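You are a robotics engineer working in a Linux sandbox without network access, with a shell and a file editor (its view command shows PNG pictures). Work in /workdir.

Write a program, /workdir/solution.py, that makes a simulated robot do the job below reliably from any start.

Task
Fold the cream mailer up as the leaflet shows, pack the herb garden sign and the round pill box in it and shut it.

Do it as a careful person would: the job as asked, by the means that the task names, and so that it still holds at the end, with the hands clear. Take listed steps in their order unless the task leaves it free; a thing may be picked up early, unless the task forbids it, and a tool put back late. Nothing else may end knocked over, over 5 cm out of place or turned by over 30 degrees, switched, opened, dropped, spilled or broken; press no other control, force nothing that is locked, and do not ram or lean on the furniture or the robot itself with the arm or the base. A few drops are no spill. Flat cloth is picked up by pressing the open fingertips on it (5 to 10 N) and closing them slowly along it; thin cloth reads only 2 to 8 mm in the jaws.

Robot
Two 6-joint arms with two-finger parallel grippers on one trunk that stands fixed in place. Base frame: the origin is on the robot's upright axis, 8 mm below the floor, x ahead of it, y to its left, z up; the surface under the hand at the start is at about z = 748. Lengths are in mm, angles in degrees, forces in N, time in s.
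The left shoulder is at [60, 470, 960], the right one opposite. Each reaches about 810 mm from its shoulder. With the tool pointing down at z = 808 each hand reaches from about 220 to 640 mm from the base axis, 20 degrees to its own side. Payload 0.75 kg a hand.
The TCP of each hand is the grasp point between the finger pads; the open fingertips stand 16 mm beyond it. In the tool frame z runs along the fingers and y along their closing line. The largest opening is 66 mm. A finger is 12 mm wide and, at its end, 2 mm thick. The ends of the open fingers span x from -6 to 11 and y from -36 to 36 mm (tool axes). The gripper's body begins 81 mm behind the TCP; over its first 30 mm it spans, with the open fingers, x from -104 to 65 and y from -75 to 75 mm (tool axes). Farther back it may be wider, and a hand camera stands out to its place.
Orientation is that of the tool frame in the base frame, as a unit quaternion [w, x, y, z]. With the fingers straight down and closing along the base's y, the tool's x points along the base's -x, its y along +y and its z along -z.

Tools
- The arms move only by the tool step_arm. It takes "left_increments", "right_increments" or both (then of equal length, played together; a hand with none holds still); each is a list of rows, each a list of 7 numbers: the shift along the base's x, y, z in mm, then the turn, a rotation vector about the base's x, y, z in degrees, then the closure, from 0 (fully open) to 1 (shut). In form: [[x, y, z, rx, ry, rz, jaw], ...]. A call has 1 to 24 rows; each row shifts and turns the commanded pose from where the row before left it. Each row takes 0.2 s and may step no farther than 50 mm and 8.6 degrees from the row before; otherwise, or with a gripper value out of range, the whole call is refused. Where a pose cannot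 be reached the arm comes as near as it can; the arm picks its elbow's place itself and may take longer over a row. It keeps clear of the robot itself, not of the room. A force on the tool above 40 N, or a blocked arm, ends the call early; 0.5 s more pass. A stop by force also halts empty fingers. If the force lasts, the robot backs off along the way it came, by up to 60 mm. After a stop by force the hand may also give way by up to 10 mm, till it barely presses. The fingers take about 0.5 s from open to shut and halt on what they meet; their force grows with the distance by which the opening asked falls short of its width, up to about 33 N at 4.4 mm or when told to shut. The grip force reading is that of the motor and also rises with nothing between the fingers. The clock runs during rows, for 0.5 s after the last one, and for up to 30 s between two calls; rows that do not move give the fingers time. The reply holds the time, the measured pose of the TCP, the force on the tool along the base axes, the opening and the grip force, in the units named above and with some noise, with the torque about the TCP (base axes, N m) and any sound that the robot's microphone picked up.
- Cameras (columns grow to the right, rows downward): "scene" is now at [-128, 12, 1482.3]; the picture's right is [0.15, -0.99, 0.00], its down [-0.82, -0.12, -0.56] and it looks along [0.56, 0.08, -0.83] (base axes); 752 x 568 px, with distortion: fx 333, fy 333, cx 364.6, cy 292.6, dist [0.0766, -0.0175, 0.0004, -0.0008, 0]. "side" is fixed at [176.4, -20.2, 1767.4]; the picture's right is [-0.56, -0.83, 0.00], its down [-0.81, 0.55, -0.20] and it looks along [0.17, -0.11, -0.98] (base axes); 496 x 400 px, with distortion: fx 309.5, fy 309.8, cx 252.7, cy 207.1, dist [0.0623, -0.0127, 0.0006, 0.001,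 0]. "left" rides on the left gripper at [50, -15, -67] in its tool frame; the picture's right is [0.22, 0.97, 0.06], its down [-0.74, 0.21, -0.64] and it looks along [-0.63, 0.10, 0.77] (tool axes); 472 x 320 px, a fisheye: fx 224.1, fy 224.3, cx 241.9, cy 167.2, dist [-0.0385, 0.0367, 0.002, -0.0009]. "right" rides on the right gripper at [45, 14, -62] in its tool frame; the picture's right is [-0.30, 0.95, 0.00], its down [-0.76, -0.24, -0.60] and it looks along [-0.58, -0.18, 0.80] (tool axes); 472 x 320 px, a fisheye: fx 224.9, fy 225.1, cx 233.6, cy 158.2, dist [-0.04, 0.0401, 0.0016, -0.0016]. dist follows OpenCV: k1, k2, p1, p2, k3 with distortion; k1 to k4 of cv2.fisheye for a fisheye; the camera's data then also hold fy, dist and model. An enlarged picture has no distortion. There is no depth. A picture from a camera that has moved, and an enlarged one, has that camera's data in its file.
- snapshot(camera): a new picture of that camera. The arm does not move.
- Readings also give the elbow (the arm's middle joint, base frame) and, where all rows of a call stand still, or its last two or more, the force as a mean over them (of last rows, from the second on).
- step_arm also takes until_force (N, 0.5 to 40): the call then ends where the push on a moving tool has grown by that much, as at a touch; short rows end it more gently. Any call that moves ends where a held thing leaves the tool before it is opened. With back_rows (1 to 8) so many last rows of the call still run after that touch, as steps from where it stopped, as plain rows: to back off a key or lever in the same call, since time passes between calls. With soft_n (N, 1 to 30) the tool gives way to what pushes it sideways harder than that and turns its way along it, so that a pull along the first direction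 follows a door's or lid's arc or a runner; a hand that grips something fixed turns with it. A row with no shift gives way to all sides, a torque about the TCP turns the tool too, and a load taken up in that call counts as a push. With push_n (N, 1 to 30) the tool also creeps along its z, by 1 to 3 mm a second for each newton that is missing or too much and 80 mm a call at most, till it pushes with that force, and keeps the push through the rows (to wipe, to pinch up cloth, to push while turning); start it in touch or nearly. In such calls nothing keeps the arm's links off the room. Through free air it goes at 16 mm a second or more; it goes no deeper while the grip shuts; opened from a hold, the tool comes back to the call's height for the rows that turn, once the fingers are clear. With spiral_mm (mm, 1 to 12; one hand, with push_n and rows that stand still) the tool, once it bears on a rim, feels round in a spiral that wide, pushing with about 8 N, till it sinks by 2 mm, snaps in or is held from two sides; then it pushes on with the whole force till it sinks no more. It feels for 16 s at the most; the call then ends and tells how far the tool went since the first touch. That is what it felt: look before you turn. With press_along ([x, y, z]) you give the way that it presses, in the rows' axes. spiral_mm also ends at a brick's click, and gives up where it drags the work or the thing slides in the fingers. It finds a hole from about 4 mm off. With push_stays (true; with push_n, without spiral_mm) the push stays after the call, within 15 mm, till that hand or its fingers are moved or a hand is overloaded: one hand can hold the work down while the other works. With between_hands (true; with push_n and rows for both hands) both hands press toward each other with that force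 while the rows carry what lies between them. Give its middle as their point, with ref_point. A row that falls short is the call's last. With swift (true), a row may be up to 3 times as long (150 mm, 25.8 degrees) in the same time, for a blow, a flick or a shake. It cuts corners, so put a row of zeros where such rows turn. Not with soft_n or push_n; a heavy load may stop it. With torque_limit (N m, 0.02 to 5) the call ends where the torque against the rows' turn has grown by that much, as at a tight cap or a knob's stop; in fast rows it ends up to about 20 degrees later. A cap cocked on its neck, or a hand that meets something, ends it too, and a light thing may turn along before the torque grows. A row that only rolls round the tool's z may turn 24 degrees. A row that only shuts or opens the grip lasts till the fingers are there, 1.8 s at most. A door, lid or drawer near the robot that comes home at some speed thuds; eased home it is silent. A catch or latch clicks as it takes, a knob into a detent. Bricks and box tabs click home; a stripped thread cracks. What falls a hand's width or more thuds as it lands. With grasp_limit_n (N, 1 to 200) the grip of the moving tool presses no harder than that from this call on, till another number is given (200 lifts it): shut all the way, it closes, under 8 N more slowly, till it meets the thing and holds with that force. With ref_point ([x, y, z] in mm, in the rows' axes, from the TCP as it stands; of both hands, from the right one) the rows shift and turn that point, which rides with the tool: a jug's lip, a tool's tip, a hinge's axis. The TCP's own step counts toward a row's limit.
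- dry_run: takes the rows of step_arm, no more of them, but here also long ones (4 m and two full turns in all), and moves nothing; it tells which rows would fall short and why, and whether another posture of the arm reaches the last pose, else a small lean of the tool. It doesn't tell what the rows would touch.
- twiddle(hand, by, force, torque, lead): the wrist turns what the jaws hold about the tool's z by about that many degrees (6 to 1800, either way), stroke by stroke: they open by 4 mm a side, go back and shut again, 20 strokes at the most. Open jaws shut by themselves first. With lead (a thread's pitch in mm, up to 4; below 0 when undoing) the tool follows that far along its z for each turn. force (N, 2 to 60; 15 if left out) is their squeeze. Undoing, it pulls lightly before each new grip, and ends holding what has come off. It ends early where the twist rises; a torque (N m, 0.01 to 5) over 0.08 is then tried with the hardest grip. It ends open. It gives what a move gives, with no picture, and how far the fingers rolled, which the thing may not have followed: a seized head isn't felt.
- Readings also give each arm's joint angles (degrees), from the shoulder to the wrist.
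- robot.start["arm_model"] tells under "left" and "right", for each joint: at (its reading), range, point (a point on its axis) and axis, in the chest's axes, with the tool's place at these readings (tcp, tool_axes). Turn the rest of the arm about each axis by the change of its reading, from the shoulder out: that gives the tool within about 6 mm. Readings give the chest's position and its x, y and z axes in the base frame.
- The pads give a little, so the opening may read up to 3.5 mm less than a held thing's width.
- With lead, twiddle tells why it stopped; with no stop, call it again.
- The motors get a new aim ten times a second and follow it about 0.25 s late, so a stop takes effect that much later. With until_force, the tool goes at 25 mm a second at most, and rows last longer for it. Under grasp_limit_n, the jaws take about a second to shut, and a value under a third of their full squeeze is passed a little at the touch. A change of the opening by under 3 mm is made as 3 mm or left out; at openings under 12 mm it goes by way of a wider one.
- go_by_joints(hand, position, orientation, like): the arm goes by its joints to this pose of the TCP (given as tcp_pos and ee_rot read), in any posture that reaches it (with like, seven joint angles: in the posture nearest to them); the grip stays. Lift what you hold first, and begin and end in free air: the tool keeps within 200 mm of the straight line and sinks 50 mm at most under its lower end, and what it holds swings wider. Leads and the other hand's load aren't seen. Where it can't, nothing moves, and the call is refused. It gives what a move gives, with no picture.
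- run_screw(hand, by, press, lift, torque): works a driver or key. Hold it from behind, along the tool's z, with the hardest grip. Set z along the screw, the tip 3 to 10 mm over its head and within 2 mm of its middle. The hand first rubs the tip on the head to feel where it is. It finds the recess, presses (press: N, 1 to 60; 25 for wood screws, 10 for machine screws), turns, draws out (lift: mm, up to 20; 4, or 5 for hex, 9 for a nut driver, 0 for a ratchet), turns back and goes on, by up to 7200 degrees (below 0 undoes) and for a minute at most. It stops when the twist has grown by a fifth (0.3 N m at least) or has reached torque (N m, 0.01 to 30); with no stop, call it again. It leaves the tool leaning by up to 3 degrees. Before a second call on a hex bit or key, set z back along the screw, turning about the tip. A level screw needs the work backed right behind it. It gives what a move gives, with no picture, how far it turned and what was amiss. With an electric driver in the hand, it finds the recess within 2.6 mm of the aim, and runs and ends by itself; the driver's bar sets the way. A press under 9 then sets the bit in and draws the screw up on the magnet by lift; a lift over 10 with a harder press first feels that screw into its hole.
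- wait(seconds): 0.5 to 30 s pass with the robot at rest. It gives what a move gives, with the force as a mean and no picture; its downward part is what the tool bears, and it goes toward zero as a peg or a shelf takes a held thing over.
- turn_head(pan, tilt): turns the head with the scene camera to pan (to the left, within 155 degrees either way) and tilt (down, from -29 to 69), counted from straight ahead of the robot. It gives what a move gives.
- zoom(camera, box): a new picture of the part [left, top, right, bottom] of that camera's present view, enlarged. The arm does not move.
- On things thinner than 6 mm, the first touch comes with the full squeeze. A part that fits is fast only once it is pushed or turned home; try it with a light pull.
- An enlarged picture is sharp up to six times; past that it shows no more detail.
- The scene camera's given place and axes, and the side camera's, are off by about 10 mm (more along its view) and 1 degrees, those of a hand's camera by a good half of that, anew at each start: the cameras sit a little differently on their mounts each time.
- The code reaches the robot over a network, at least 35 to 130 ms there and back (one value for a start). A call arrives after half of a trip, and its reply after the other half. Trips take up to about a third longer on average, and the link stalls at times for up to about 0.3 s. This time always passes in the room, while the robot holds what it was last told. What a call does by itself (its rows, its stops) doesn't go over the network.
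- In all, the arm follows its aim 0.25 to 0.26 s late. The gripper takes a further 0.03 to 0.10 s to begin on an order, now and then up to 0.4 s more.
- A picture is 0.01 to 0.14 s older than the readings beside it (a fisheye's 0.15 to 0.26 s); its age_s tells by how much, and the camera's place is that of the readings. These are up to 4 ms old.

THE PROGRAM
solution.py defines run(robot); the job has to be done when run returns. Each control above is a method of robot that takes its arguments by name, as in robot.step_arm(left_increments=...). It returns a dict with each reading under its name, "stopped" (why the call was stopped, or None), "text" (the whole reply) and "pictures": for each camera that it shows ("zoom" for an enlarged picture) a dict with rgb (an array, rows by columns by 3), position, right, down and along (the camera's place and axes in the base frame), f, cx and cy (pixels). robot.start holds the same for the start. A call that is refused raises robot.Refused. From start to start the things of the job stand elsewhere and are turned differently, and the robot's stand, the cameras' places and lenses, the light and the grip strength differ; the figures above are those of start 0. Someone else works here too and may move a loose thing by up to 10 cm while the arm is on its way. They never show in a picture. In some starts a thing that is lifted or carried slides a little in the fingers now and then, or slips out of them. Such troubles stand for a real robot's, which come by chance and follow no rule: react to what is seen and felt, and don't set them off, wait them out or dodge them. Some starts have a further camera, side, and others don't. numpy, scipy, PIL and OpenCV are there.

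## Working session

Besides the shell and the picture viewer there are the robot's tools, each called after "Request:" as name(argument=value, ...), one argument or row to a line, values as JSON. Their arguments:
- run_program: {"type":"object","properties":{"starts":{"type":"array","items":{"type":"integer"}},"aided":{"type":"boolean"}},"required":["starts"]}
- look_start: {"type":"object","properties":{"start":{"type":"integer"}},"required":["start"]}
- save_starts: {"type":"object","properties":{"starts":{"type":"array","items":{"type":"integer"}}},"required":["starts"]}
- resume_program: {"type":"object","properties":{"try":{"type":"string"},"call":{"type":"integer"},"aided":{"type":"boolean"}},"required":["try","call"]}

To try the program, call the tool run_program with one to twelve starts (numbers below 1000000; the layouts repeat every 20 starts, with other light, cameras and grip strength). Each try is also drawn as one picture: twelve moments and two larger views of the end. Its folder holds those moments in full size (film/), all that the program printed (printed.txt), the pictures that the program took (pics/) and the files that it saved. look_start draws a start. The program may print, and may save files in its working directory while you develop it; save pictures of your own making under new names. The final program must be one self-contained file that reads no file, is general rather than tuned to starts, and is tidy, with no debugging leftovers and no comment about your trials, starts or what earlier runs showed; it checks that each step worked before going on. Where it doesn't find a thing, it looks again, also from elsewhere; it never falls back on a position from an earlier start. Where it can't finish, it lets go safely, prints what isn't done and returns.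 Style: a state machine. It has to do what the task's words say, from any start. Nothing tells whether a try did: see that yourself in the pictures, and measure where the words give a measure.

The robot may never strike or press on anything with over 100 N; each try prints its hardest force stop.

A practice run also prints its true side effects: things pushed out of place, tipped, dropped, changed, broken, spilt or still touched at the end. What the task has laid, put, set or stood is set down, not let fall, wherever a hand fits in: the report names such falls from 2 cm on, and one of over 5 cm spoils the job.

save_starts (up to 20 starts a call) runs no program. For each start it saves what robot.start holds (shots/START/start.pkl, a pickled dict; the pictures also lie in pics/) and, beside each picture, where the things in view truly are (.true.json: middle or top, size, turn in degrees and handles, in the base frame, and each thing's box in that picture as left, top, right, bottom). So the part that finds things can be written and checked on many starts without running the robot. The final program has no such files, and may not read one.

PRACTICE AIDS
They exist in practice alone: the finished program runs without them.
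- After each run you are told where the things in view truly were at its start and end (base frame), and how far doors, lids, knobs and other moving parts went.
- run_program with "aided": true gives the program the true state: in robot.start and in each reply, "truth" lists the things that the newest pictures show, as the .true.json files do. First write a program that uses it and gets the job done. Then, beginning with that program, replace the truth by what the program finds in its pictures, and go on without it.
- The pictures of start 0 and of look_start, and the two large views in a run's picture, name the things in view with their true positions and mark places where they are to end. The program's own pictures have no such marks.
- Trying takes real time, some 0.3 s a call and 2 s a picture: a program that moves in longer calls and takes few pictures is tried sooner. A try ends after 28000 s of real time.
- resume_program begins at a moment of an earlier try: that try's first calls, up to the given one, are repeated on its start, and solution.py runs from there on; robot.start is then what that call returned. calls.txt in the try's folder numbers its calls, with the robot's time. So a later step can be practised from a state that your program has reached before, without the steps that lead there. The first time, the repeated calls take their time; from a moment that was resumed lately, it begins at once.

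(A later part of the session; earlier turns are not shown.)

```bash
cd /workdir && cat src/fold.py
```

```text
# ----------------------------------------------------------------------------
# Folding. Card springs back by about half, so a flap that has to stay is
# folded far past its place.
# ----------------------------------------------------------------------------


def slide(hands, way, table):
    """Drag the card over the table along a way of (origin, yaw), with a fingertip of each hand in the middle of a panel."""
    rig, mailer, R = hands[0].rig, hands[0].mailer, lean(100, 35, 90)
    spots = [(0, -120), (35, -120), (-35, -120), (30, -185), (-30, -185)]
    if mailer.angles["back"] < 3:
        spots += [(85, -108), (170, -100)]

    def finger(hand, spot, place, height=0.0, force=NO_FORCE):
        return hand.about(Mailer(*place).to_room(hand.mirror @ vec(*spot, CARD + 3))).at(EZ * height, R, force=force)

    def strain(hand, spot):
        ends = [finger(hand, spot, place)[:2] for place in (way[0], way[-1])]
        return sum(max(0, 275 - p[0], arm_joints(hand.name, p, R)[1] - 570, 20 - depth_in(table.top, p)) for p, R in ends)

    def dragging(hand, spot):
        """Friction presses a finger that moves away from the robot harder down, so that one is given less."""
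        ahead = finger(hand, spot, way[-1])[0] - finger(hand, spot, way[0])[0]
        ahead /= max(10, np.linalg.norm(ahead))
        press = 9 - 3 * ahead @ unit((1, -SIDE[hand.name], 0))
        return [finger(hand, spot, place, 0, 4 * ahead * (place is not way[0]) - EZ * press) for place in way]

    chosen = {hand: min(spots, key=lambda spot: strain(hand, spot)) for hand in hands}
    rig.move({hand.name: [finger(hand, spot, way[0], z) for z in (60, 10)] for hand, spot in chosen.items()}, free=True)
    rig.move({hand.name: dragging(hand, spot)[:1] for hand, spot in chosen.items()}, 4)
    rig.move({hand.name: dragging(hand, spot) for hand, spot in chosen.items()}, 10)
    mailer.origin, mailer.yaw = way[-1]
    rig.move({hand.name: hand.way_home(60) for hand in hands}, 40)


def scoop(hand, holder, edge, outward, hinge, axis, R, pad, rest, top, preload, moment):
    """Lift a flat edge by friction: a fingertip on the table presses against it and follows it round its crease."""
    edge, outward, hinge = vec(*edge, 1), vec(*outward, 0), vec(*hinge, 1)
    lift = moment / np.linalg.norm(np.cross(edge - hinge, axis))

    def lifted(a, push=0.0, off=0.0):
        swing = turn(axis, a)
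        force = swing @ (EZ * lift * min(1, a / 10) - outward * push) if push else NO_FORCE
        return hand.at(hinge + swing @ (edge + outward * off - hinge), R, OPEN, pad, force)

    before = edge + outward * 9
    hand.go(hand.at(before + EZ * 70, R, OPEN, pad), hand.at(before + EZ * 12, R, OPEN, pad), free=True)
    hand.go(hand.at(before, R, OPEN, pad, -EZ * 2), hand.at(edge, R, OPEN, pad, -EZ * 2), speed=4)
    brace = vec(outward[0], -outward[1], 0) * preload * 0.7
    hand.rig.move({holder.name: [holder.here(force=brace - EZ * 22)],
                   hand.name: [hand.at(edge, R, OPEN, pad, -outward * preload - EZ * 2)] * 2})
    hand.go(*[lifted(a, preload) for a in steps(0, top, 9)], speed=20)
    hand.rig.peek('lift')
    hand.rig.move({holder.name: [holder.here(force=-EZ * 20)],
                   hand.name: [lifted(a, preload / 2) for a in steps(top, top / 2, 4)] + [lifted(top / 2, off=18)]}, 15)


def hold_for_lid(left):
    left.press(-28, 22, lean(90, 42, 90))


def start_back_wall(left, right):
    scoop(right, left, (204, -103), (0.94, -0.34), (54, -103), -EY, lean(160, 6, 70), -1, 0, 52, 7, 240)
    right.home()


def behind_lid(right, a, r, y, push=0.0, tilt=50):
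    return right.at((54 + r * cosd(a), y, r * sind(a)), lean(95, tilt, 90), force=push * vec(-sind(a), 0, cosd(a)))


def lift_lid(right, top):
    """Go under the tuck flap's corner and carry it round the back wall's crease."""
    corner = on_panel("tuck", 236, -72, **right.mailer.angles)
    rest = atan2d(corner[2], corner[0] - 54)
    entry = max(2.0, rest - 10)
    tilt = np.interp(entry, (2, 10), (44, 50))
    right.go(right.at((200, -190, 130), lean(95, tilt, 90)), behind_lid(right, entry + 4, 184, -150, tilt=tilt),
             behind_lid(right, entry + 2, 184, -95, tilt=tilt), free=True)
    right.go(behind_lid(right, entry, 184, -84, tilt=tilt), behind_lid(right, entry, 184, -64, tilt=tilt),
             behind_lid(right, entry + 6, 182, -50), speed=8)
    right.rig.peek('under')
    right.go(*[behind_lid(right, a, 180, -50) for a in steps(entry + 6, top, 10)], speed=20)


def leave_lid(right, top, rest):
    right.go(*[behind_lid(right, a, 180, -52) for a in steps(top, rest - 12, 5)], behind_lid(right, rest - 12, 190, -170), speed=25)
    right.home()


def raise_back_wall(left, right):
    lift_lid(right, 98)
    right.rig.peek('up')
    leave_lid(right, 98, 42)


def set_back_wall(left, right):
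    left.go(left.here(), left.here((-10, -30, 40)))
    left.press(0, -175, lean(100, 35, 100), above=40)
    lift_lid(right, 100)
    over = [behind_lid(right, 110, 165, -50), behind_lid(right, 120, 145, -48), behind_lid(right, 130, 125, -45, 2)]
    right.go(*over, speed=20)
    right.rig.peek('over')
    right.go(behind_lid(right, 133, 90, -30, 2, 35), behind_lid(right, 135, 64, -15, 4, 35), speed=15)
    right.go(right.at((4, -15, 37), lean(95, 35, 90), force=(-4.5, 0, -13)), speed=6)
    right.rig.peek('press')
    right.go(behind_lid(right, 135, 60, -15, 2, 35),
             behind_lid(right, 133, 90, -30, 0, 35), *over[::-1], speed=18)
    leave_lid(right, 110, 78)


def start_front_wall(left, right):
    left.press(-15, -70, lean(84, 40, 84), 58)
    scoop(right, left, (-115, 22), (-1, 0), (-54, 22), EY, lean(60, 15, 90), 1, 0, 40, 11, 200)
    right.go(right.here(EZ * 30))


def raise_front_wall(left, right):
    def under(a, r, push=0.0):
        R = lean(np.interp(a, (50, 110), (20, 5)), np.interp(a, (50, 110), (18, 23)), np.interp(a, (70, 130), (90, 115)))
        way = min(a + 12, 160) if a > 120 else a
        return right.at((-54 - r * cosd(a), 55, 2 + r * sind(a)), R, 33, 1, push * vec(sind(way), 0, cosd(way)))

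    def at_edge(a, push=0.0, off=0.0):
        point = (-54 - 61 * cosd(a) + 3 - off, 55, max(1, 61 * sind(a) - 10))
        return right.at(point, lean(20, 18, 90), np.interp(a, (25, 70), (OPEN, 33)), 1, push * vec(1, 0, 0.4))

    rest = right.mailer.angles["front"]
    left.go(left.here(), left.here((0, -25, 20)))
    left.press(12, -172, lean(90, 36, 90), above=20)
    right.go(*[right.at((-124, 55, z), lean(20, 18, 90), OPEN, 1) for z in (80, 12 + 50 * sind(rest))], speed=15, free=True)
    right.go(at_edge(rest, off=12), at_edge(rest), at_edge(rest + 4, 5), *[at_edge(a, 5) for a in steps(rest + 4, 70, 5)], speed=8)
    right.rig.peek('edge')
    right.go(*[under(a, 51, 4) for a in steps(70, 135, 6)], speed=12)
    right.rig.peek('over')
    right.go(under(147, 53, 14), speed=6)
    right.rig.peek('press')
    right.go(*[under(a, 50) for a in steps(147, 70, 7)], right.at((-85, 50, 110), lean(20, 18, 90), 33, 1), speed=15)
    right.home()


# For each ear: its angle, the hand's lean (bearing, tilt) and the opening of the jaws.
EAR_WAYS = {"back": ((-40, 95, 40, 56), (45, 90, 40, 56), (90, 80, 28, 56), (120, 62, 17, 50), (165, 25, 14, 40)),
            "front": ((-40, 85, 40, 0), (45, 90, 38, 0), (90, 100, 27, 0), (120, 125, 20, 0), (165, 150, 14, 0))}


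def fold_ear(hand, wall):
    """Sweep an ear round its crease with one fingertip, low down so that its wall does not tip."""
    ways = np.array(EAR_WAYS[wall], float).T
    x = {"back": 66, "front": -66}[wall]

    def finger(point, a):
        toward, tilt, gap = (np.interp(a, ways[0], w) for w in ways[1:])
        return hand.at(point, lean(toward, tilt, 90), gap, -1)

    def behind(a):
        ear = "right %s ear" % wall
        return finger(on_panel(ear, x, -121, -3, **{wall: hand.mailer.angles[wall], ear: a}), a)

    outside = vec(x * 1.35, -122, 12)
    hand.go(finger(outside + (0, -70, 50), -40), finger(outside + (0, -25, 4), -40), free=True)
    hand.go(finger(outside, -40), *[behind(a) for a in steps(-15, 90, 7)], speed=10)
    hand.rig.peek(wall + ' ear')
    hand.go(*[behind(a) for a in steps(90, 170, 7)], speed=10)
    hand.rig.peek(wall + ' ear')
    hand.go(*[behind(a) for a in steps(170, 65, 7)], finger((x / 2.5, -160, 50), 45), speed=18)


ACROSS = lean(0, 17, 180)


def hold_floor(hand):
    """Press on the floor with one finger, the jaws astride this hand's own side wall."""
    spot = vec(3, -60, CARD + 1)
    hand.go(hand.at((-30, -150, 120), ACROSS, OPEN, -1), hand.at(spot + EZ * 95, ACROSS, OPEN, -1),
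            hand.at(spot + EZ * 12, ACROSS, OPEN, -1), free=True)
    hand.go(hand.at(spot, ACROSS, OPEN, -1), hand.at(spot, ACROSS, OPEN, -1, -EZ * 20), speed=5)


def leave_box(hand):
    x, y, _ = hand.tip()
    gap = OPEN * (1 - hand.arm.jaw)
    hand.go(hand.here(), hand.here(EZ * 20), hand.at((x - 3, y, 95), ACROSS, gap), hand.at((-25, -200, 130), ACROSS, gap))
    hand.home()


def start_side(hand, holder):
    R, preload = lean(90, 6, 180), 7
    hand.go(hand.at((0, -224, 80), R, OPEN, 1), hand.at((0, -224, 13), R, OPEN, 1), free=True)
    hand.go(hand.at((0, -222, 1), R, OPEN, 1, -EZ * 2), hand.at((0, -213.7, 1), R, OPEN, 1, -EZ * 2), speed=4)
    hand.rig.move({holder.name: [holder.here(force=(0, preload / 2, -20))],
                   hand.name: [hand.at((0, -213.7, 1), R, OPEN, 1, (0, preload, -2))]})
    hand.go(*[hand.at((0, y, z), R, OPEN, 1, (0, preload * share, 1.5)) for y, z, share in (
        (-213, 8, 1), (-211, 17, 1), (-207, 27, 1), (-200, 37, 0.8), (-191, 46, 0.6), (-180, 53, 0.5))])
    hand.rig.peek('lift')
    hand.rig.move({holder.name: [holder.here(force=-EZ * 20)],
                   hand.name: [hand.at((0, y, z), R, OPEN, 1) for y, z in ((-195, 46), (-207, 35), (-225, 30), (-230, 70))]}, 15)


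def behind_side(hand, a, r, R, push=0.0):
    return hand.at((0, -88.2 - r * cosd(a), MID + r * sind(a)), R, force=push * vec(0, sind(a), cosd(a)))


def raise_side(hand):
    R = lean(90, 42, 90)
    hand.go(hand.at((0, -250, 70), R), hand.at((0, -230, 12), R), free=True)
    hand.go(hand.at((0, -217, 4), R), hand.at((0, -198, 4), R),
            *[behind_side(hand, a, r, R, 1) for a, r in ((8, 105), (16, 98), (25, 88), (35, 75), (48, 60))], speed=8)
    hand.rig.peek('under')
    hand.go(*[behind_side(hand, a, 54, R, 2.5) for a in steps(48, 88, 5)], speed=10)
    hand.rig.peek('raise')
    hand.go(*[behind_side(hand, a, 56, R) for a in steps(88, 40, 3)], hand.at((0, -190, 45), R), speed=20)


def crease_top(hand):
    """Bend the stiff crease on top of the outer wall, with the strip beyond it clamped in the jaws."""
    def at_crease(a, tilt, gap, back=0.0, out=0.0):
        R = turn(EX, tilt) @ lean(0, 8, 180)
        point = on_panel("right outer", -15, -149.2, MID, right_outer=a) - R[:, 2] * back
        return hand.at(point, R, gap, force=out * vec(0, -sind(a), -cosd(a)))

    rest = hand.mailer.angles[hand.name + " outer"]
    hand.go(hand.here((0, -20, 30)), at_crease(rest, 15, OPEN, 85), at_crease(rest, 15, OPEN, 10), free=True)
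    hand.go(at_crease(rest + 5, 15, 45), at_crease(65, 15, 14), speed=8)
    hand.go(at_crease(72, 15, 0), at_crease(72, 15, 0))
    hand.rig.peek('clamp')
    hand.go(*[at_crease(a, tilt, 0, back, 2.5) for a, tilt, back in steps(vec(72, 15, 0), vec(5, -12, 1.5), 10)])
    hand.rig.peek('crease')
    hand.go(*[at_crease(a, tilt, 0, 1.5) for a, tilt in steps(vec(5, -12), vec(40, 0), 5)])
    hand.go(at_crease(40, 0, 40, 2), at_crease(40, 0, 40, 2), at_crease(40, 5, 40, 80))


def right_walls(hand):
    """Pull the front and back walls upright by pressing on the sloping edges of both ears."""
    R, first = lean(90, 64, 90), min(hand.mailer.angles["front"], hand.mailer.angles["back"], 85) - 3

    def on_ears(wall, force=0.0, rise=0.0):
        x, y, z = on_panel("right back ear", 105.3, -119.7, MID, back=wall, right_back_ear=88)
        return hand.at((0, y + 15, z - 1.5 + rise), R, min(OPEN, 2 * x - 16), force=-EZ * force)

    hand.go(hand.at((0, -130, 110), R, OPEN), on_ears(first, rise=22), free=True)
    hand.go(on_ears(first), on_ears(first, 7), on_ears(first, 7), speed=6)
    hand.go(*[on_ears(*state) for state in steps(vec(first, 7), vec(92, 13), 8)])
    hand.rig.peek('ears')


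def astride(hand, outer, inner, inward=0.0, down=0.0):
    """A waypoint with one fingertip outside the side wall and one inside, each given as (y, z)."""
    (y, z), (dy, dz) = np.add(outer, inner) / 2, np.subtract(inner, outer)
    R = turn(EX, atan2d(dz, dy)) @ lean(0, np.interp(y, (-140, -100), (8, 15)), 180)
    return hand.at((np.interp(z, (20, 50), (-3, -8)), y, z), R, min(OPEN, np.hypot(dy, dz)), force=(0, inward, -down))


def roll_side(hand):
    """The outer finger stands the outer wall up while the inner finger rolls the inner wall down."""
    angles = {"right " + panel: hand.mailer.angles[hand.name + " " + panel] for panel in ("outer", "top", "inner")}
    y = min(-159, on_panel("right inner", 0, -216, **angles)[1] - 24)
    hand.go(astride(hand, (y - 66, 110), (y - 2, 126)), astride(hand, (y - 64, 60), (y, 77)), free=True)
    hand.go(astride(hand, (-163, 58), (-100, 76), 1), astride(hand, (-133, 46), (-70, 65), 1.5), speed=10)
    hand.rig.peek('raise')
    hand.go(astride(hand, (-116, 47), (-58, 65), 2), astride(hand, (-102, 50), (-52, 64), 2),
            astride(hand, (-89, 52), (-48, 60), 2.5, 1), speed=7)
    hand.rig.peek('over')
    hand.go(astride(hand, (-89, 40), (-50, 40), 1, 2), astride(hand, (-90, 17), (-56, 17)), speed=7)
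    hand.rig.peek('low')
    hand.go(*[astride(hand, (-90, z), (y, z)) for y, z in steps(vec(-56, 17), vec(-82, 23), 7)],
            astride(hand, (-86, 23), (-86, 23)), grasp_limit_n=24)
    hand.rig.peek('pinch')
    hand.go(astride(hand, (-86, 23), (-86, 23)), astride(hand, (-86, 16), (-86, 16), 0, 10), speed=4, grasp_limit_n=10)
    hand.rig.peek('press')
    hand.go(*[astride(hand, (-99, z), (-73, z)) for z in (20, 20, 80)], speed=15, grasp_limit_n=200)


def press_ridge(hand, force=20):
    def over(z, down=0.0):
        return hand.at((-4, -84, z), lean(25, 19, 180), 4, force=-EZ * down)

    hand.go(over(90), over(76), free=True)
    hand.go(over(65), over(63, force), speed=5)
    hand.rig.peek('ridge')


def haul(hand, way):
    """Draw the box along a way of (origin, yaw) by its locked side wall."""
    def grip(z, gap):
        return hand.at((-6, -85, z), ACROSS, gap)

    hand.go(grip(125, 40), grip(80, 40), free=True)
    hand.go(grip(45, 40), grip(45, 0), grip(45, 0), speed=10, grasp_limit_n=16)
    path = []
    for hand.mailer.origin, hand.mailer.yaw in way:
        path.append(grip(47, 0))
    hand.go(*path, speed=10)
    hand.go(grip(45, 40), grip(45, 40), grip(100, 40), speed=15, grasp_limit_n=200)
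    hand.home()


def hold_front(hand, y, tilt):
    """Clamp the front wall and bear down on it."""
    def finger(x, z, gap, aside=0.0, force=0.0):
        return hand.at((x, y - aside, z), lean(90, tilt, 90), gap, -1, -EZ * force)

    hand.go(finger(-60, 120, OPEN, y + 200), finger(-65, 90, OPEN, 20), finger(-44, 75, OPEN), free=True)
    hand.go(finger(-44, 47, OPEN), *[finger(x, 47, gap) for x, gap in steps(vec(-44, OPEN), vec(-54, 0), 6)], finger(-54, 47, 0),
            finger(-54, 47, 0, force=18), speed=12)


def leave_front(hand):
    hand.go(hand.here(), hand.here(gap=30), hand.here(-EX * 8, 50), hand.here(-EX * 22, OPEN), hand.here((-22, 0, 30), OPEN),
            hand.here((-50, -30, 45), OPEN), hand.at((-80, -250, 150), lean(90, 20, 90), OPEN))


def fold_tuck(hand, top=122):
    """Clamp the tuck flap's end and twist it about its crease."""
    lid = hand.mailer.angles["lid"]

    def grip(a, gap=0.0, out=0.0):
        point = on_panel("tuck", 256, -50 - out, MID, back=90, lid=lid, tuck=a)
        return hand.at(point, turn(-EY, lid + a) @ lean(90, 82, -90), gap)

    turning = [hand.at((10, -260, 200), lean(90, tilt, yaw), 50) for tilt, yaw in ((40, 45), (60, -20))]
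    hand.go(*turning, grip(0, 50, 130), grip(0, 50, 40), free=True)
    hand.go(grip(0, 50), grip(0, 15), grip(0), grip(0), speed=15)
    hand.rig.peek('clamp')
    hand.go(*[grip(a) for a in steps(0, top, 18)])
    hand.rig.peek('tuck')
    hand.go(*[grip(a) for a in steps(top, 68, 8)], grip(68, 25), grip(68, 25), grip(68, 25, 110), turning[0])
    hand.home()


def fold_wing(hand):
    """Sweep a wing round with the near finger, then squeeze it flat against the lid, the far finger behind the lid."""
    R, lid = lean(90, 62, 90), hand.mailer.angles["lid"]

    def behind(a, push=0.0):
        point = on_panel("right wing", 170, -117, -3, back=90, lid=lid, right_wing=a)
        return hand.at(point, R, OPEN, 1, push * vec(-cosd(a), sind(a), 0))

    def squeeze(gap):
        return hand.at(on_panel("lid", 170, -50, 4, back=90, lid=lid), R, gap)

    hand.go(hand.at((75, -200, 135), R, OPEN, 1), hand.at((75, -140, 118), R, OPEN, 1), free=True)
    hand.go(behind(-25), *[behind(a, 1.5) for a in steps(-10, 50, 5)], speed=10)
    hand.rig.peek('wing')
    hand.go(*[behind(a, 1.5) for a in steps(50, 130, 7)], speed=10)
    hand.rig.peek('wing')
    hand.go(*[squeeze(gap) for gap in steps(OPEN, 7, 6)], squeeze(7))
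    hand.rig.peek('squeeze')
    hand.go(squeeze(35), squeeze(OPEN), *[behind(a) for a in steps(135, 75, 4)], hand.at((15, -190, 130), R, OPEN, 1), speed=18)
    hand.home()


def shut_lid(hand):
    """The near finger keeps the tuck flap bent while the far finger brings the lid down."""
    def roof(lid, tuck, force=0.0, off=0.0, y=-12):
        swing = turn(EY, 60 - max(lid, 20))
        point = on_panel("tuck", 252, y, -1 - off, back=90, lid=lid, tuck=tuck) + swing @ EZ * 3
        return hand.at(point, swing @ lean(90, 48, 90), 62, 1, force * swing @ vec(0.5, 0, -0.85))

    def on_lid(lid, s, force):
        point = on_panel("lid", 115 + s, -10, -3, back=90, lid=lid)
        return hand.at(point, lean(90, 48, 90), OPEN, -1, -EZ * force)

    lid, tuck = hand.mailer.angles["lid"], hand.mailer.angles["tuck"]
    hand.go(roof(lid, tuck, 0, 25, -170), roof(lid, tuck, 0, 25), roof(lid, tuck, 0, 12), free=True)
    hand.go(*[roof(*state) for state in steps(vec(lid, tuck, 0), vec(20, 112, 5), 6)], speed=8)
    hand.rig.peek('roof')
    hand.go(*[roof(a, 114, 5) for a in steps(20, 54, 8)], speed=10)
    hand.rig.peek('entry')
    hand.go(*[roof(*state, 5) for state in steps(vec(54, 114), vec(67, 108), 5)], speed=10)
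    hand.rig.peek('in')
    hand.go(on_lid(70, 56, 6), *[on_lid(a, 58, 8) for a in steps(70, 90, 6)], speed=6)
    hand.rig.peek('down')
    hand.go(hand.here(), hand.here(EZ * 40))
    hand.home()
```

```bash
cd /workdir && cat src/rig.py src/arm.py src/carry.py src/dev.py
```

```text
# ----------------------------------------------------------------------------
# Moves. They are written for the right hand in the mailer's frame; the left
# hand makes their mirror image.
# ----------------------------------------------------------------------------

TIP = vec(3.5, 0, 16)
OPEN = 66.0
NO_FORCE = np.zeros(3)


class Trouble(Exception):
    """A step did not go as it should."""


def lean(toward, tilt, yaw):
    """The tool turned by yaw about the upright, then tilted so that the fingers point to the bearing `toward`."""
    return turn(turn(EZ, toward) @ EY, -tilt) @ turn(EZ, yaw) @ DOWN


class Rig:
    def __init__(self, robot):
        self.robot = robot
        self.arms = {name: Arm(name, robot.start) for name in HANDS}
        self.heard = []

    def call(self, name, **arguments):
        reply = getattr(self.robot, name)(**arguments)
        if "left_tcp_pos" in reply:
            for arm in self.arms.values():
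                arm.take(reply)
        for line in reply["text"].split("\n"):
            if line.startswith("heard:"):
                self.heard += [word.strip() for word in line[6:].split(",")]
        return reply

    def rows(self, arm, path, speed):
        """Cut a path of (position, orientation, closure, force) into rows."""
        rows = []
        (p0, R0), jaw0, f0 = arm.aim, arm.jaw, arm.push
        for p, R, jaw, f in path:
            spin = rotvec(R @ R0.T)
            n = int(np.ceil(max(0.5, np.linalg.norm(p - p0) / speed, np.linalg.norm(spin) / 7, np.linalg.norm(f - f0) / 5)))
            rows += [(p0 + (p - p0) * s, from_rotvec(spin * s) @ R0, jaw0 + (jaw - jaw0) * s, f0 + (f - f0) * s)
                     for s in steps(0, 1, n)]
            p0, R0, jaw0, f0 = p, R, jaw, f
        return rows

    def move(self, paths, speed=30, free=False, **options):
        """Play the hands' paths together. After a free move the arms learn what they missed by."""
        rows = {name: self.rows(self.arms[name], path, speed) for name, path in paths.items()}
        count = max(map(len, rows.values()))
        done = 0
        while done < count:
            batch = range(done, min(count, done + 24))
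            reply = self.call("step_arm", **options, **{
                name + "_increments": [self.arms[name].row_to(*own[min(i, len(own) - 1)]) for i in batch]
                for name, own in rows.items()})
            short = re.search(r"out of reach.*?row (\d+).*?short by ([\d.]+) mm and ([\d.]+)", reply["text"])
            if not (reply["stopped"] or short):
                done += len(batch)
                continue
            for name in rows:
                self.arms[name].restart()
            if short and (float(short[2]) > 12 or float(short[3]) > 5):
                raise Trouble("a pose is out of the arm's reach")
            if not short and "left the tool" not in reply["stopped"]:
                raise Trouble(reply["stopped"])
            done += int((short or re.search(r"row (\d+)", reply["stopped"]))[1])
            count = count if short else max(count, done + 1)
        if free:
            for name in rows:
                self.arms[name].learn()


class Hand:
    def __init__(self, rig, mailer, name):
        self.rig, self.mailer, self.name, self.arm = rig, mailer, name, rig.arms[name]
        self.mirror = np.diag([1.0, -SIDE[name], 1.0])

    def about(self, origin):
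        """The same hand, working about this point in the base's axes."""
        return Hand(self.rig, Mailer(origin), self.name)

    def at(self, point, R, gap=0.0, pad=0, force=NO_FORCE):
        """A waypoint that puts a fingertip (pad -1 or 1), or the point between the two, at `point`."""
        axes = self.mailer.axes @ self.mirror
        R = axes @ R @ self.mirror
        tip = self.mirror @ (TIP + EY * pad * gap / 2)
        return self.mailer.origin + axes @ np.asarray(point, float) - R @ tip, R, 1 - gap / OPEN, axes @ np.asarray(force, float)

    def here(self, shift=NO_FORCE, gap=None, force=NO_FORCE):
        axes = self.mailer.axes @ self.mirror
        p, R = self.arm.aim
        return p + axes @ np.asarray(shift, float), R, self.arm.jaw if gap is None else 1 - gap / OPEN, axes @ np.asarray(force, float)

    def tip(self):
        p, R = self.arm.pose
        return self.mirror @ self.mailer.axes.T @ (p + R @ TIP - self.mailer.origin)

    def go(self, *path, speed=30, free=False, **options):
        self.rig.move({self.name: path}, speed, free, **options)

    def way_home(self, height=130):
        rise = max(0.0, height - self.tip()[2])
        home = self.about((380, -25, self.mailer.origin[2])).at((0, -255, 150), lean(90, 20, 90), OPEN * (1 - self.arm.jaw))
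        return [self.here(), self.here(EZ * rise), home]

    def home(self, height=130):
        self.go(*self.way_home(height), speed=40)

    def press(self, x, y, R, gap=OPEN, pad=0, force=20.0, above=80):
        """Hold the card down with the fingertips."""
        point = vec(x, y, CARD + 5 * abs(R[2, 0]))
        self.go(self.at(point + vec(0, -0.3, 1) * above, R, gap, pad), self.at(point + EZ * 12, R, gap, pad), free=True)
        self.go(self.at(point, R, gap, pad), self.at(point, R, gap, pad, -EZ * force), speed=5)


# ----------------------------------------------------------------------------
# The arms: where the hand truly is, and what to command to get it somewhere.
# ----------------------------------------------------------------------------

DOWN = tool_axes(-EZ, EY)
JOINT_PLAY = vec(0.22, 0.0, 0.46, 0.14, 0.11, 0.28)
JOINT_PLAY_PER_NM = vec(0, 0.095, 0, 0, 0, 0)
JOINT_SAG_PER_NM = vec(0, 0.17, 0.17, 0.3, 0.2, 0)
JOINT_STIFFNESS = vec(1.25, 4.8, 3.9, 0.9, 1.7, 0.4)
JOINT_FLEX_PER_NM = vec(0, 0, 0.3, 1.5, 0, 0)


def arm_statics(hand, p, R):
    """Joint angles, the Jacobian (mm and degrees per degree) and each joint's load from gravity (N m)."""
    q, _ = arm_joints(hand, p, R)
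    shoulder = vec(60, 470 * SIDE[hand], 960)
    waist = turn(EZ, q[0])
    across = waist @ EY
    elbow = shoulder + waist @ turn(EY, q[1] + UPPER_BEND) @ EZ * UPPER_ARM
    forearm = waist @ turn(EY, q[1] + q[2])
    wrist = p - R[:, 2] * WRIST_TO_TCP
    axes = np.array([EZ, across, across, forearm[:, 2], forearm @ turn(EZ, q[3]) @ EY, R[:, 2]])
    points = np.array([shoulder, shoulder, elbow, wrist, wrist, wrist])
    load = np.zeros(6)
    for centre, mass, joints in (((shoulder + elbow) / 2, 0.9, 2), ((elbow + wrist) / 2, 0.75, 3),
                                 (p - R @ vec(12, 0, 105), 0.75, 6)):
        load[:joints] += (np.cross(centre - points, -EZ * 0.00981 * mass) * axes).sum(1)[:joints]
    return q, np.vstack([np.radians(np.cross(axes, p - points).T), axes.T]), load


class Arm:
    def __init__(self, hand, reading):
        self.hand = hand
        self.offsets = np.zeros(6)
        self.flex = JOINT_FLEX_PER_NM.copy()
        self.shift = np.zeros(3)
        self.lead = np.zeros(6)
        self.bias = np.zeros(6)
        self.jaw = 0.0
        self.push = np.zeros(3)
        self.take(reading)
        camera, (p, R) = Camera(reading["pictures"][hand]), self.read
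        self.mount = self.given_mount = ((camera.p - p) @ R, R.T @ camera.R)
        self.restart()
        self.command = (self.command[0], DOWN if np.linalg.norm(rotvec(self.read[1] @ DOWN.T)) < 3 else self.command[1])

    def take(self, reading):
        self.read = (np.array(reading[self.hand + "_tcp_pos"], float), from_quat(reading[self.hand + "_ee_rot"]))
        self.force = np.array(reading[self.hand + "_contact_force"], float)
        self.width = float(reading[self.hand + "_grip_width"])

    def restart(self):
        """Go on from where the hand is, as after a stop."""
        self.aim = self.pose
        self.joints = arm_joints(self.hand, *self.read)[0]
        self.lead = np.zeros(6)
        self.command = self.command_for(*self.aim)

    def to_true(self, p, R, statics=None):
        _, J, load = statics or arm_statics(self.hand, p, R)
        e = J @ (self.offsets + self.flex * load)
        return p + e[:3] + self.shift, from_rotvec(e[3:]) @ R

    def to_read(self, p, R):
        pr, Rr = p, R
        for _ in range(2):
            pt, Rt = self.to_true(pr, Rr)
            pr, Rr = pr + p - pt, R @ Rt.T @ Rr
        return pr, Rr

    @property
    def pose(self):
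        return self.to_true(*self.read)

    def camera_place(self, p, R):
        """Where the hand's camera is when the hand is truly at (p, R)."""
        return p + R @ self.mount[0], R @ self.mount[1]

    def command_for(self, p, R):
        """The command that brings the hand to a true pose: it leads each joint by its friction and its sag."""
        p, R = self.to_read(p, R)
        q, J, load = arm_statics(self.hand, p, R)
        self.lead = np.clip(self.lead + ((q - self.joints + 180) % 360 - 180) / 0.06, -1, 1)
        self.joints = q
        torque = np.degrees(J[:3].T @ self.push) / 1000
        e = J @ (self.lead * (JOINT_PLAY + JOINT_PLAY_PER_NM * abs(load)) - JOINT_SAG_PER_NM * load
                 + torque / JOINT_STIFFNESS)
        return p + e[:3] - self.bias[:3], from_rotvec(e[3:]) @ R @ from_rotvec(-self.bias[3:])

    def row_to(self, p, R, jaw, push):
        self.push = push
        pc, Rc = self.command_for(p, R)
        shift, spin = pc - self.command[0], rotvec(Rc @ self.command[1].T)
        shift *= min(1, 49.5 / max(np.linalg.norm(shift), 1e-9))
        spin *= min(1, 8.5 / max(np.linalg.norm(spin), 1e-9))
        self.command = (self.command[0] + shift, from_rotvec(spin) @ self.command[1])
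        self.aim, self.jaw = (p, R), jaw
        return [float(x) for x in (*shift, *spin, jaw)]

    def miss(self):
        p, R = self.pose
        return np.r_[p - self.aim[0], rotvec(self.aim[1].T @ R)]

    def learn(self, gain=0.7):
        """After a move through free air: take up what the model of the joints leaves over."""
        self.bias += gain * self.miss()


# ----------------------------------------------------------------------------
# Carrying the items.
# ----------------------------------------------------------------------------

HAND_CORNERS = np.array([(x, s * y, z) for x, y, z in ((-21, 76, -78), (30, 76, -78), (-120, 22, -93), (-120, 22, -140), (72, 32, -56))
                         for s in (1, -1)], float)
SLAB_EDGE, SLAB_TOP = 165, 833
GRIP_HEIGHT = 5.0


def awkwardness(hand, point, R, table):
    """By how much a grasp comes too near the arm's limits, the robot's slab, the box or the leaflet."""
    p, R, *_ = hand.about(point).at(EZ * GRIP_HEIGHT, R)
    q, reach = arm_joints(hand.name, p, R)
    corners, card = p + HAND_CORNERS @ R.T, np.vstack(hand.mailer.corners())
    standing = card[card[:, 2] > hand.mailer.origin[2] + 50]
    excess = [reach - 565, 22 - q[4], abs(q[3]) - 100, abs(wrap(SIDE[hand.name] * q[5] - 60) + 60) - 160,
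              30 - table.clearance(corners), 20 + np.minimum(SLAB_EDGE - corners[:, 0], SLAB_TOP - corners[:, 2]).max()]
    if len(standing):
        excess.append(25 + max(depth_in(hull(standing), corner) for corner in corners))
    return np.maximum(excess, 0).sum()


def best_grasp(hand, item, table):
    """The jaws close across the item; the hand leans as it has to in the box, if it can."""
    first, step = (0, 20) if item.is_round else (wrap(-SIDE[hand.name] * item.yaw, 180), 180)
    ways = [(yaw + 180, tilt, yaw) for yaw in np.arange(first - 180, 260, step) if yaw > -70 for tilt in (16, 6, -5)]
    return lean(*min(ways, key=lambda way: awkwardness(hand, item.origin, lean(*way), table) + (16 - way[1]) / 3 + abs(way[2] - 110) / 100))


def find_from_hand(eyes, hand, item, middle, span, enough=0.72):
    found = item.find(eyes.from_hand(hand.arm), level_grid(middle - span, middle + span, middle[2]).reshape(-1, 3), enough)
    hand.rig.note(item.name, found, item.debug, item.origin, item.yaw, item.size)
    return found


def check_hold(hand, item):
    hand.rig.note('hold', hand.arm.width, item.width * item.size)
    if abs(hand.arm.width - item.width) > 12:
        raise Trouble("the %s is not in the fingers" % item.name)


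def look_closer(eyes, hand, item, R, heights):
    spot = hand.about(item.origin)
    spot.go(*[spot.at(EZ * z, R, OPEN) for z in heights + heights[-1:]], free=True)
    return find_from_hand(eyes, hand, item, item.origin, 130)


def take(eyes, hand, item, table):
    """Come down on the item by stages, looking at it before each."""
    R, heights = best_grasp(hand, item, table), [130, 65]
    for _ in range(8):
        origin, yaw = item.origin, item.yaw
        if not look_closer(eyes, hand, item, R, heights):
            raise Trouble("the %s is not where it was seen" % item.name)
        off, twist = np.linalg.norm(item.origin - origin), wrap(item.yaw - yaw, 180)
        if off > 15 or abs(twist) > 10:
            hand.home()
            R, heights = best_grasp(hand, item, table), [130, 65]
            continue
        R = turn(EZ, -SIDE[hand.name] * twist) @ R
        if heights[-1] < 40 and off < 4:
            break
        heights = [45, 30]
    else:
        raise Trouble("the %s does not stay in its place" % item.name)
    spot = hand.about(item.origin)
    spot.go(spot.at(EZ * 23, R, OPEN), spot.at(EZ * GRIP_HEIGHT, R, OPEN), speed=6)
    hand.rig.note('down', spot.tip())
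    if spot.tip()[2] > GRIP_HEIGHT + 6:
        raise Trouble("a finger came down on the %s" % item.name)
    spot.go(spot.here(gap=0), spot.here(gap=0), grasp_limit_n=16)
    check_hold(hand, item)
    spot.go(spot.here(EZ * 25), speed=10)
    check_hold(hand, item)
    return R


def release(hand):
    gap = min(OPEN, hand.arm.width + 10)
    hand.go(hand.here(gap=gap), hand.here(gap=gap), grasp_limit_n=200)


def set_aside(hand, item, R, point):
    spot = hand.about(point)
    spot.go(spot.at(EZ * (GRIP_HEIGHT + 25), R), speed=20)
    check_hold(hand, item)
    spot.go(spot.at(EZ * GRIP_HEIGHT, R), speed=6)
    release(hand)
    item.origin = point


def put_in_box(eyes, hand, item, y, floor):
    """Set the held item down in the box, and see that it lies there."""
    mailer, R = hand.mailer, turn(EX, y / 5) @ ACROSS
    hand.go(hand.at((-30, -150, 125), ACROSS), hand.at((-3, y, 95), ACROSS), free=True)
    check_hold(hand, item)
    held, x = mailer.to_room(hand.mirror @ hand.tip() - EZ * GRIP_HEIGHT), 0.0
    if find_from_hand(eyes, hand, item, held, 24, 0.5):
        slid, play = (item.origin - held) @ mailer.axes[:, 0], 45 - item.length * item.size / 2
        x = np.clip(np.clip(slid, -play, play) - slid, -10, 10)
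    hand.go(hand.at((x, y * 0.75, 70), R), hand.at((x, y, floor + GRIP_HEIGHT + 2), R), speed=10)
    hand.rig.peek('placed')
    release(hand)
    gap = OPEN * (1 - hand.arm.jaw)
    hand.go(hand.at((0, y * 0.75, 70), R, gap), hand.at((-5, y / 2, 95), ACROSS, OPEN), hand.at((-5, y / 2, 95), ACROSS, OPEN), speed=15)


def lies_in_box(eyes, hand, item):
    """Look into the box from above."""
    mailer = hand.mailer
    if not find_from_hand(eyes, hand, item, mailer.origin + EZ * CARD, 70, 0.6):
        return False
    return (abs(mailer.to_own(item.outline())[:, :2]) < (59, 88)).all()

import pickle, time, json, builtins, traceback, os
np.set_printoptions(precision=1, suppress=True, linewidth=200)
def say(*a, **k):
    with open("out.txt", "a") as f: builtins.print(*a, file=f, **k)
ab = lambda n: n.replace('left ','L').replace('right ','R').replace('front ear','fear').replace('back ear','bear')
def freeze(o):
    if isinstance(o, (Arm, Mailer, Item, Table, Camera, Eyes)):
        d = {k: v for k, v in o.__dict__.items() if k not in ('rig', 'data')}
        if 'rgb' in d: d['rgb'] = np.zeros(d['rgb'].shape[:2] + (0,))
        if 'obstacles' in d: d['obstacles'] = d['obstacles'].astype(np.int16)
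        return {'__': type(o).__name__, **freeze(d)}
    if isinstance(o, dict): return {k: freeze(v) for k, v in o.items()}
    if isinstance(o, list): return [freeze(v) for v in o]
    return o
def thaw(o):
    if isinstance(o, dict):
        d = {k: thaw(v) for k, v in o.items()}
        if '__' not in d: return d
        c = globals()[d.pop('__')]; x = c.__new__(c); x.__dict__.update(d); return x
    return [thaw(v) for v in o] if isinstance(o, list) else o
class DevRig(Rig):
    def __init__(s, robot, state=None):
        s.T = {}; s.n = 0; s.t = 0; s.op = ''; s.shown = {}
        if state is None: Rig.__init__(s, robot)
        else: s.robot = robot; s.heard = []; s.arms = {h: thaw(state[h]) for h in HANDS}; s.n = state['n']; s.T = state['T']; s.shown = true_angles(s.T)
        s.job = job = Job(s); s.mailer = job.mailer
        if state:
            job.mailer.__dict__.update(state['mailer']); job.__dict__.update(thaw(state['job']))
            if job.eyes: job.eyes.rig = s
        s.truth(robot.start)
    def truth(s, r):
        s.fresh = []
        for t in r.get("truth") or []:
            n = t["name"].replace("cream mailer ", ""); s.T[n] = t; s.fresh.append(n)
    def call(s, name, **kw):
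        try: r = Rig.call(s, name, **kw)
        except Exception as e: say('   !! refused', e); raise
        s.n += 1; s.truth(r)
        extra = [l for l in r["text"].split("\n") if not l.startswith(("t:", "left_", "right_", "chest", "head", "stops so far")) and "joints allow" not in l]
        who = [f.name for f in traceback.extract_stack() if f.name not in ('move', 'go', 'call', 'view', 'peek')][-1]
        if extra and name == 'step_arm': say("   !!", s.n, who, [e[:200] for e in extra])
        s.t = r.get('t', s.t)
        P = {k: dict(p, rgb=cv2.imencode('.jpg', np.asarray(p['rgb']), [cv2.IMWRITE_JPEG_QUALITY, 97, cv2.IMWRITE_JPEG_SAMPLING_FACTOR, cv2.IMWRITE_JPEG_SAMPLING_FACTOR_444])[1]) for k, p in (r.get('pictures') or {}).items()}
        s.log(dict(r, pictures=P, call=name, args=kw, tag=s.op or who)); s.op = ''
        return r
    def log(s, rec):
        rec['n'] = s.n
        rec["state"] = dict(n=s.n, T=s.T, mailer=s.mailer.__dict__, **freeze(s.arms))
        rec["state"]['job'] = freeze({k: v for k, v in s.job.__dict__.items() if k not in ('rig', 'mailer', 'hands', 'left', 'right')})
        with open("log.pkl", "ab") as f: pickle.dump(rec, f)
    def note(s, *a): say('    .', s.n, *[round(float(x), 2) if isinstance(x, (float, np.floating)) else x for x in a])
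    def mark(s, op):
        say('#', s.n, 't=%.0f' % s.t, op); s.log(dict(call='mark', tag=op))
    def move(s, paths, speed=30, free=False, **o):
        Rig.move(s, paths, speed, free, **o)
        for h in paths:
            a = s.arms[h]; m = a.miss()[:3] @ s.mailer.axes
            if np.linalg.norm(m) > 9: say('   ', s.n, h[0], 'miss', m, 'F', a.force, 'w', a.width)
    def true_place(s):
        m = s.T.get("cream mailer")
        return 'off %s %.1f%s' % (s.mailer.to_own(np.array(m['centre']))[:2], wrap(m['yaw'] + 90 - s.mailer.yaw), ' TILT %s' % m['tilt'] if m.get('tilt') else '') if 'cream mailer' in s.fresh else ''
    def peek(s, tag=''):
        if not s.T or not PEEK: return
        s.op = tag; s.job.eyes.view(s.mailer.to_room([(-90, -190, 0), (-90, 190, 0), (130, 0, 130)]))
        new = {n: a for n, a in true_angles(s.T).items() if abs(a - s.shown.get(n, 0)) > 1.5}; s.shown.update(new)
        say("   ==", s.n, tag, s.true_place(), " ".join("%s=%.0f" % (ab(n), a) for n, a in new.items()))
    def compare(s, changed, share):
        A = true_angles({n: s.T[n] for n in s.fresh}); m = s.mailer; s.shown.update(A)
        say("   look", s.n, '%.2f' % share, m.origin[:2], '%.0f' % m.yaw, s.true_place(), " ".join("%s=%.0f%s" % (ab(n), a, '/%.0f' % A[n] if abs(a - A.get(n, a)) > 1.5 else '') for n, a in m.angles.items() if n in changed or abs(a - A.get(n, a)) > 16))
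PEEK = True
def run(robot):
    g = DevRig(robot, STATE); job = g.job; state = getattr(job, FIRST); fails = 0
    try:
        while state:
            g.mark(state.__name__)
            if state.__name__ == LAST: break
            try: state = state(); fails = 0
            except Trouble as e:
                say('TROUBLE', e); g.peek('trouble'); fails += 1; job.let_go()
                if fails >= TRIES: say('GIVE UP'); break
        else: g.mark('done')
    except Exception: say('CRASH', traceback.format_exc()[-700:])
```

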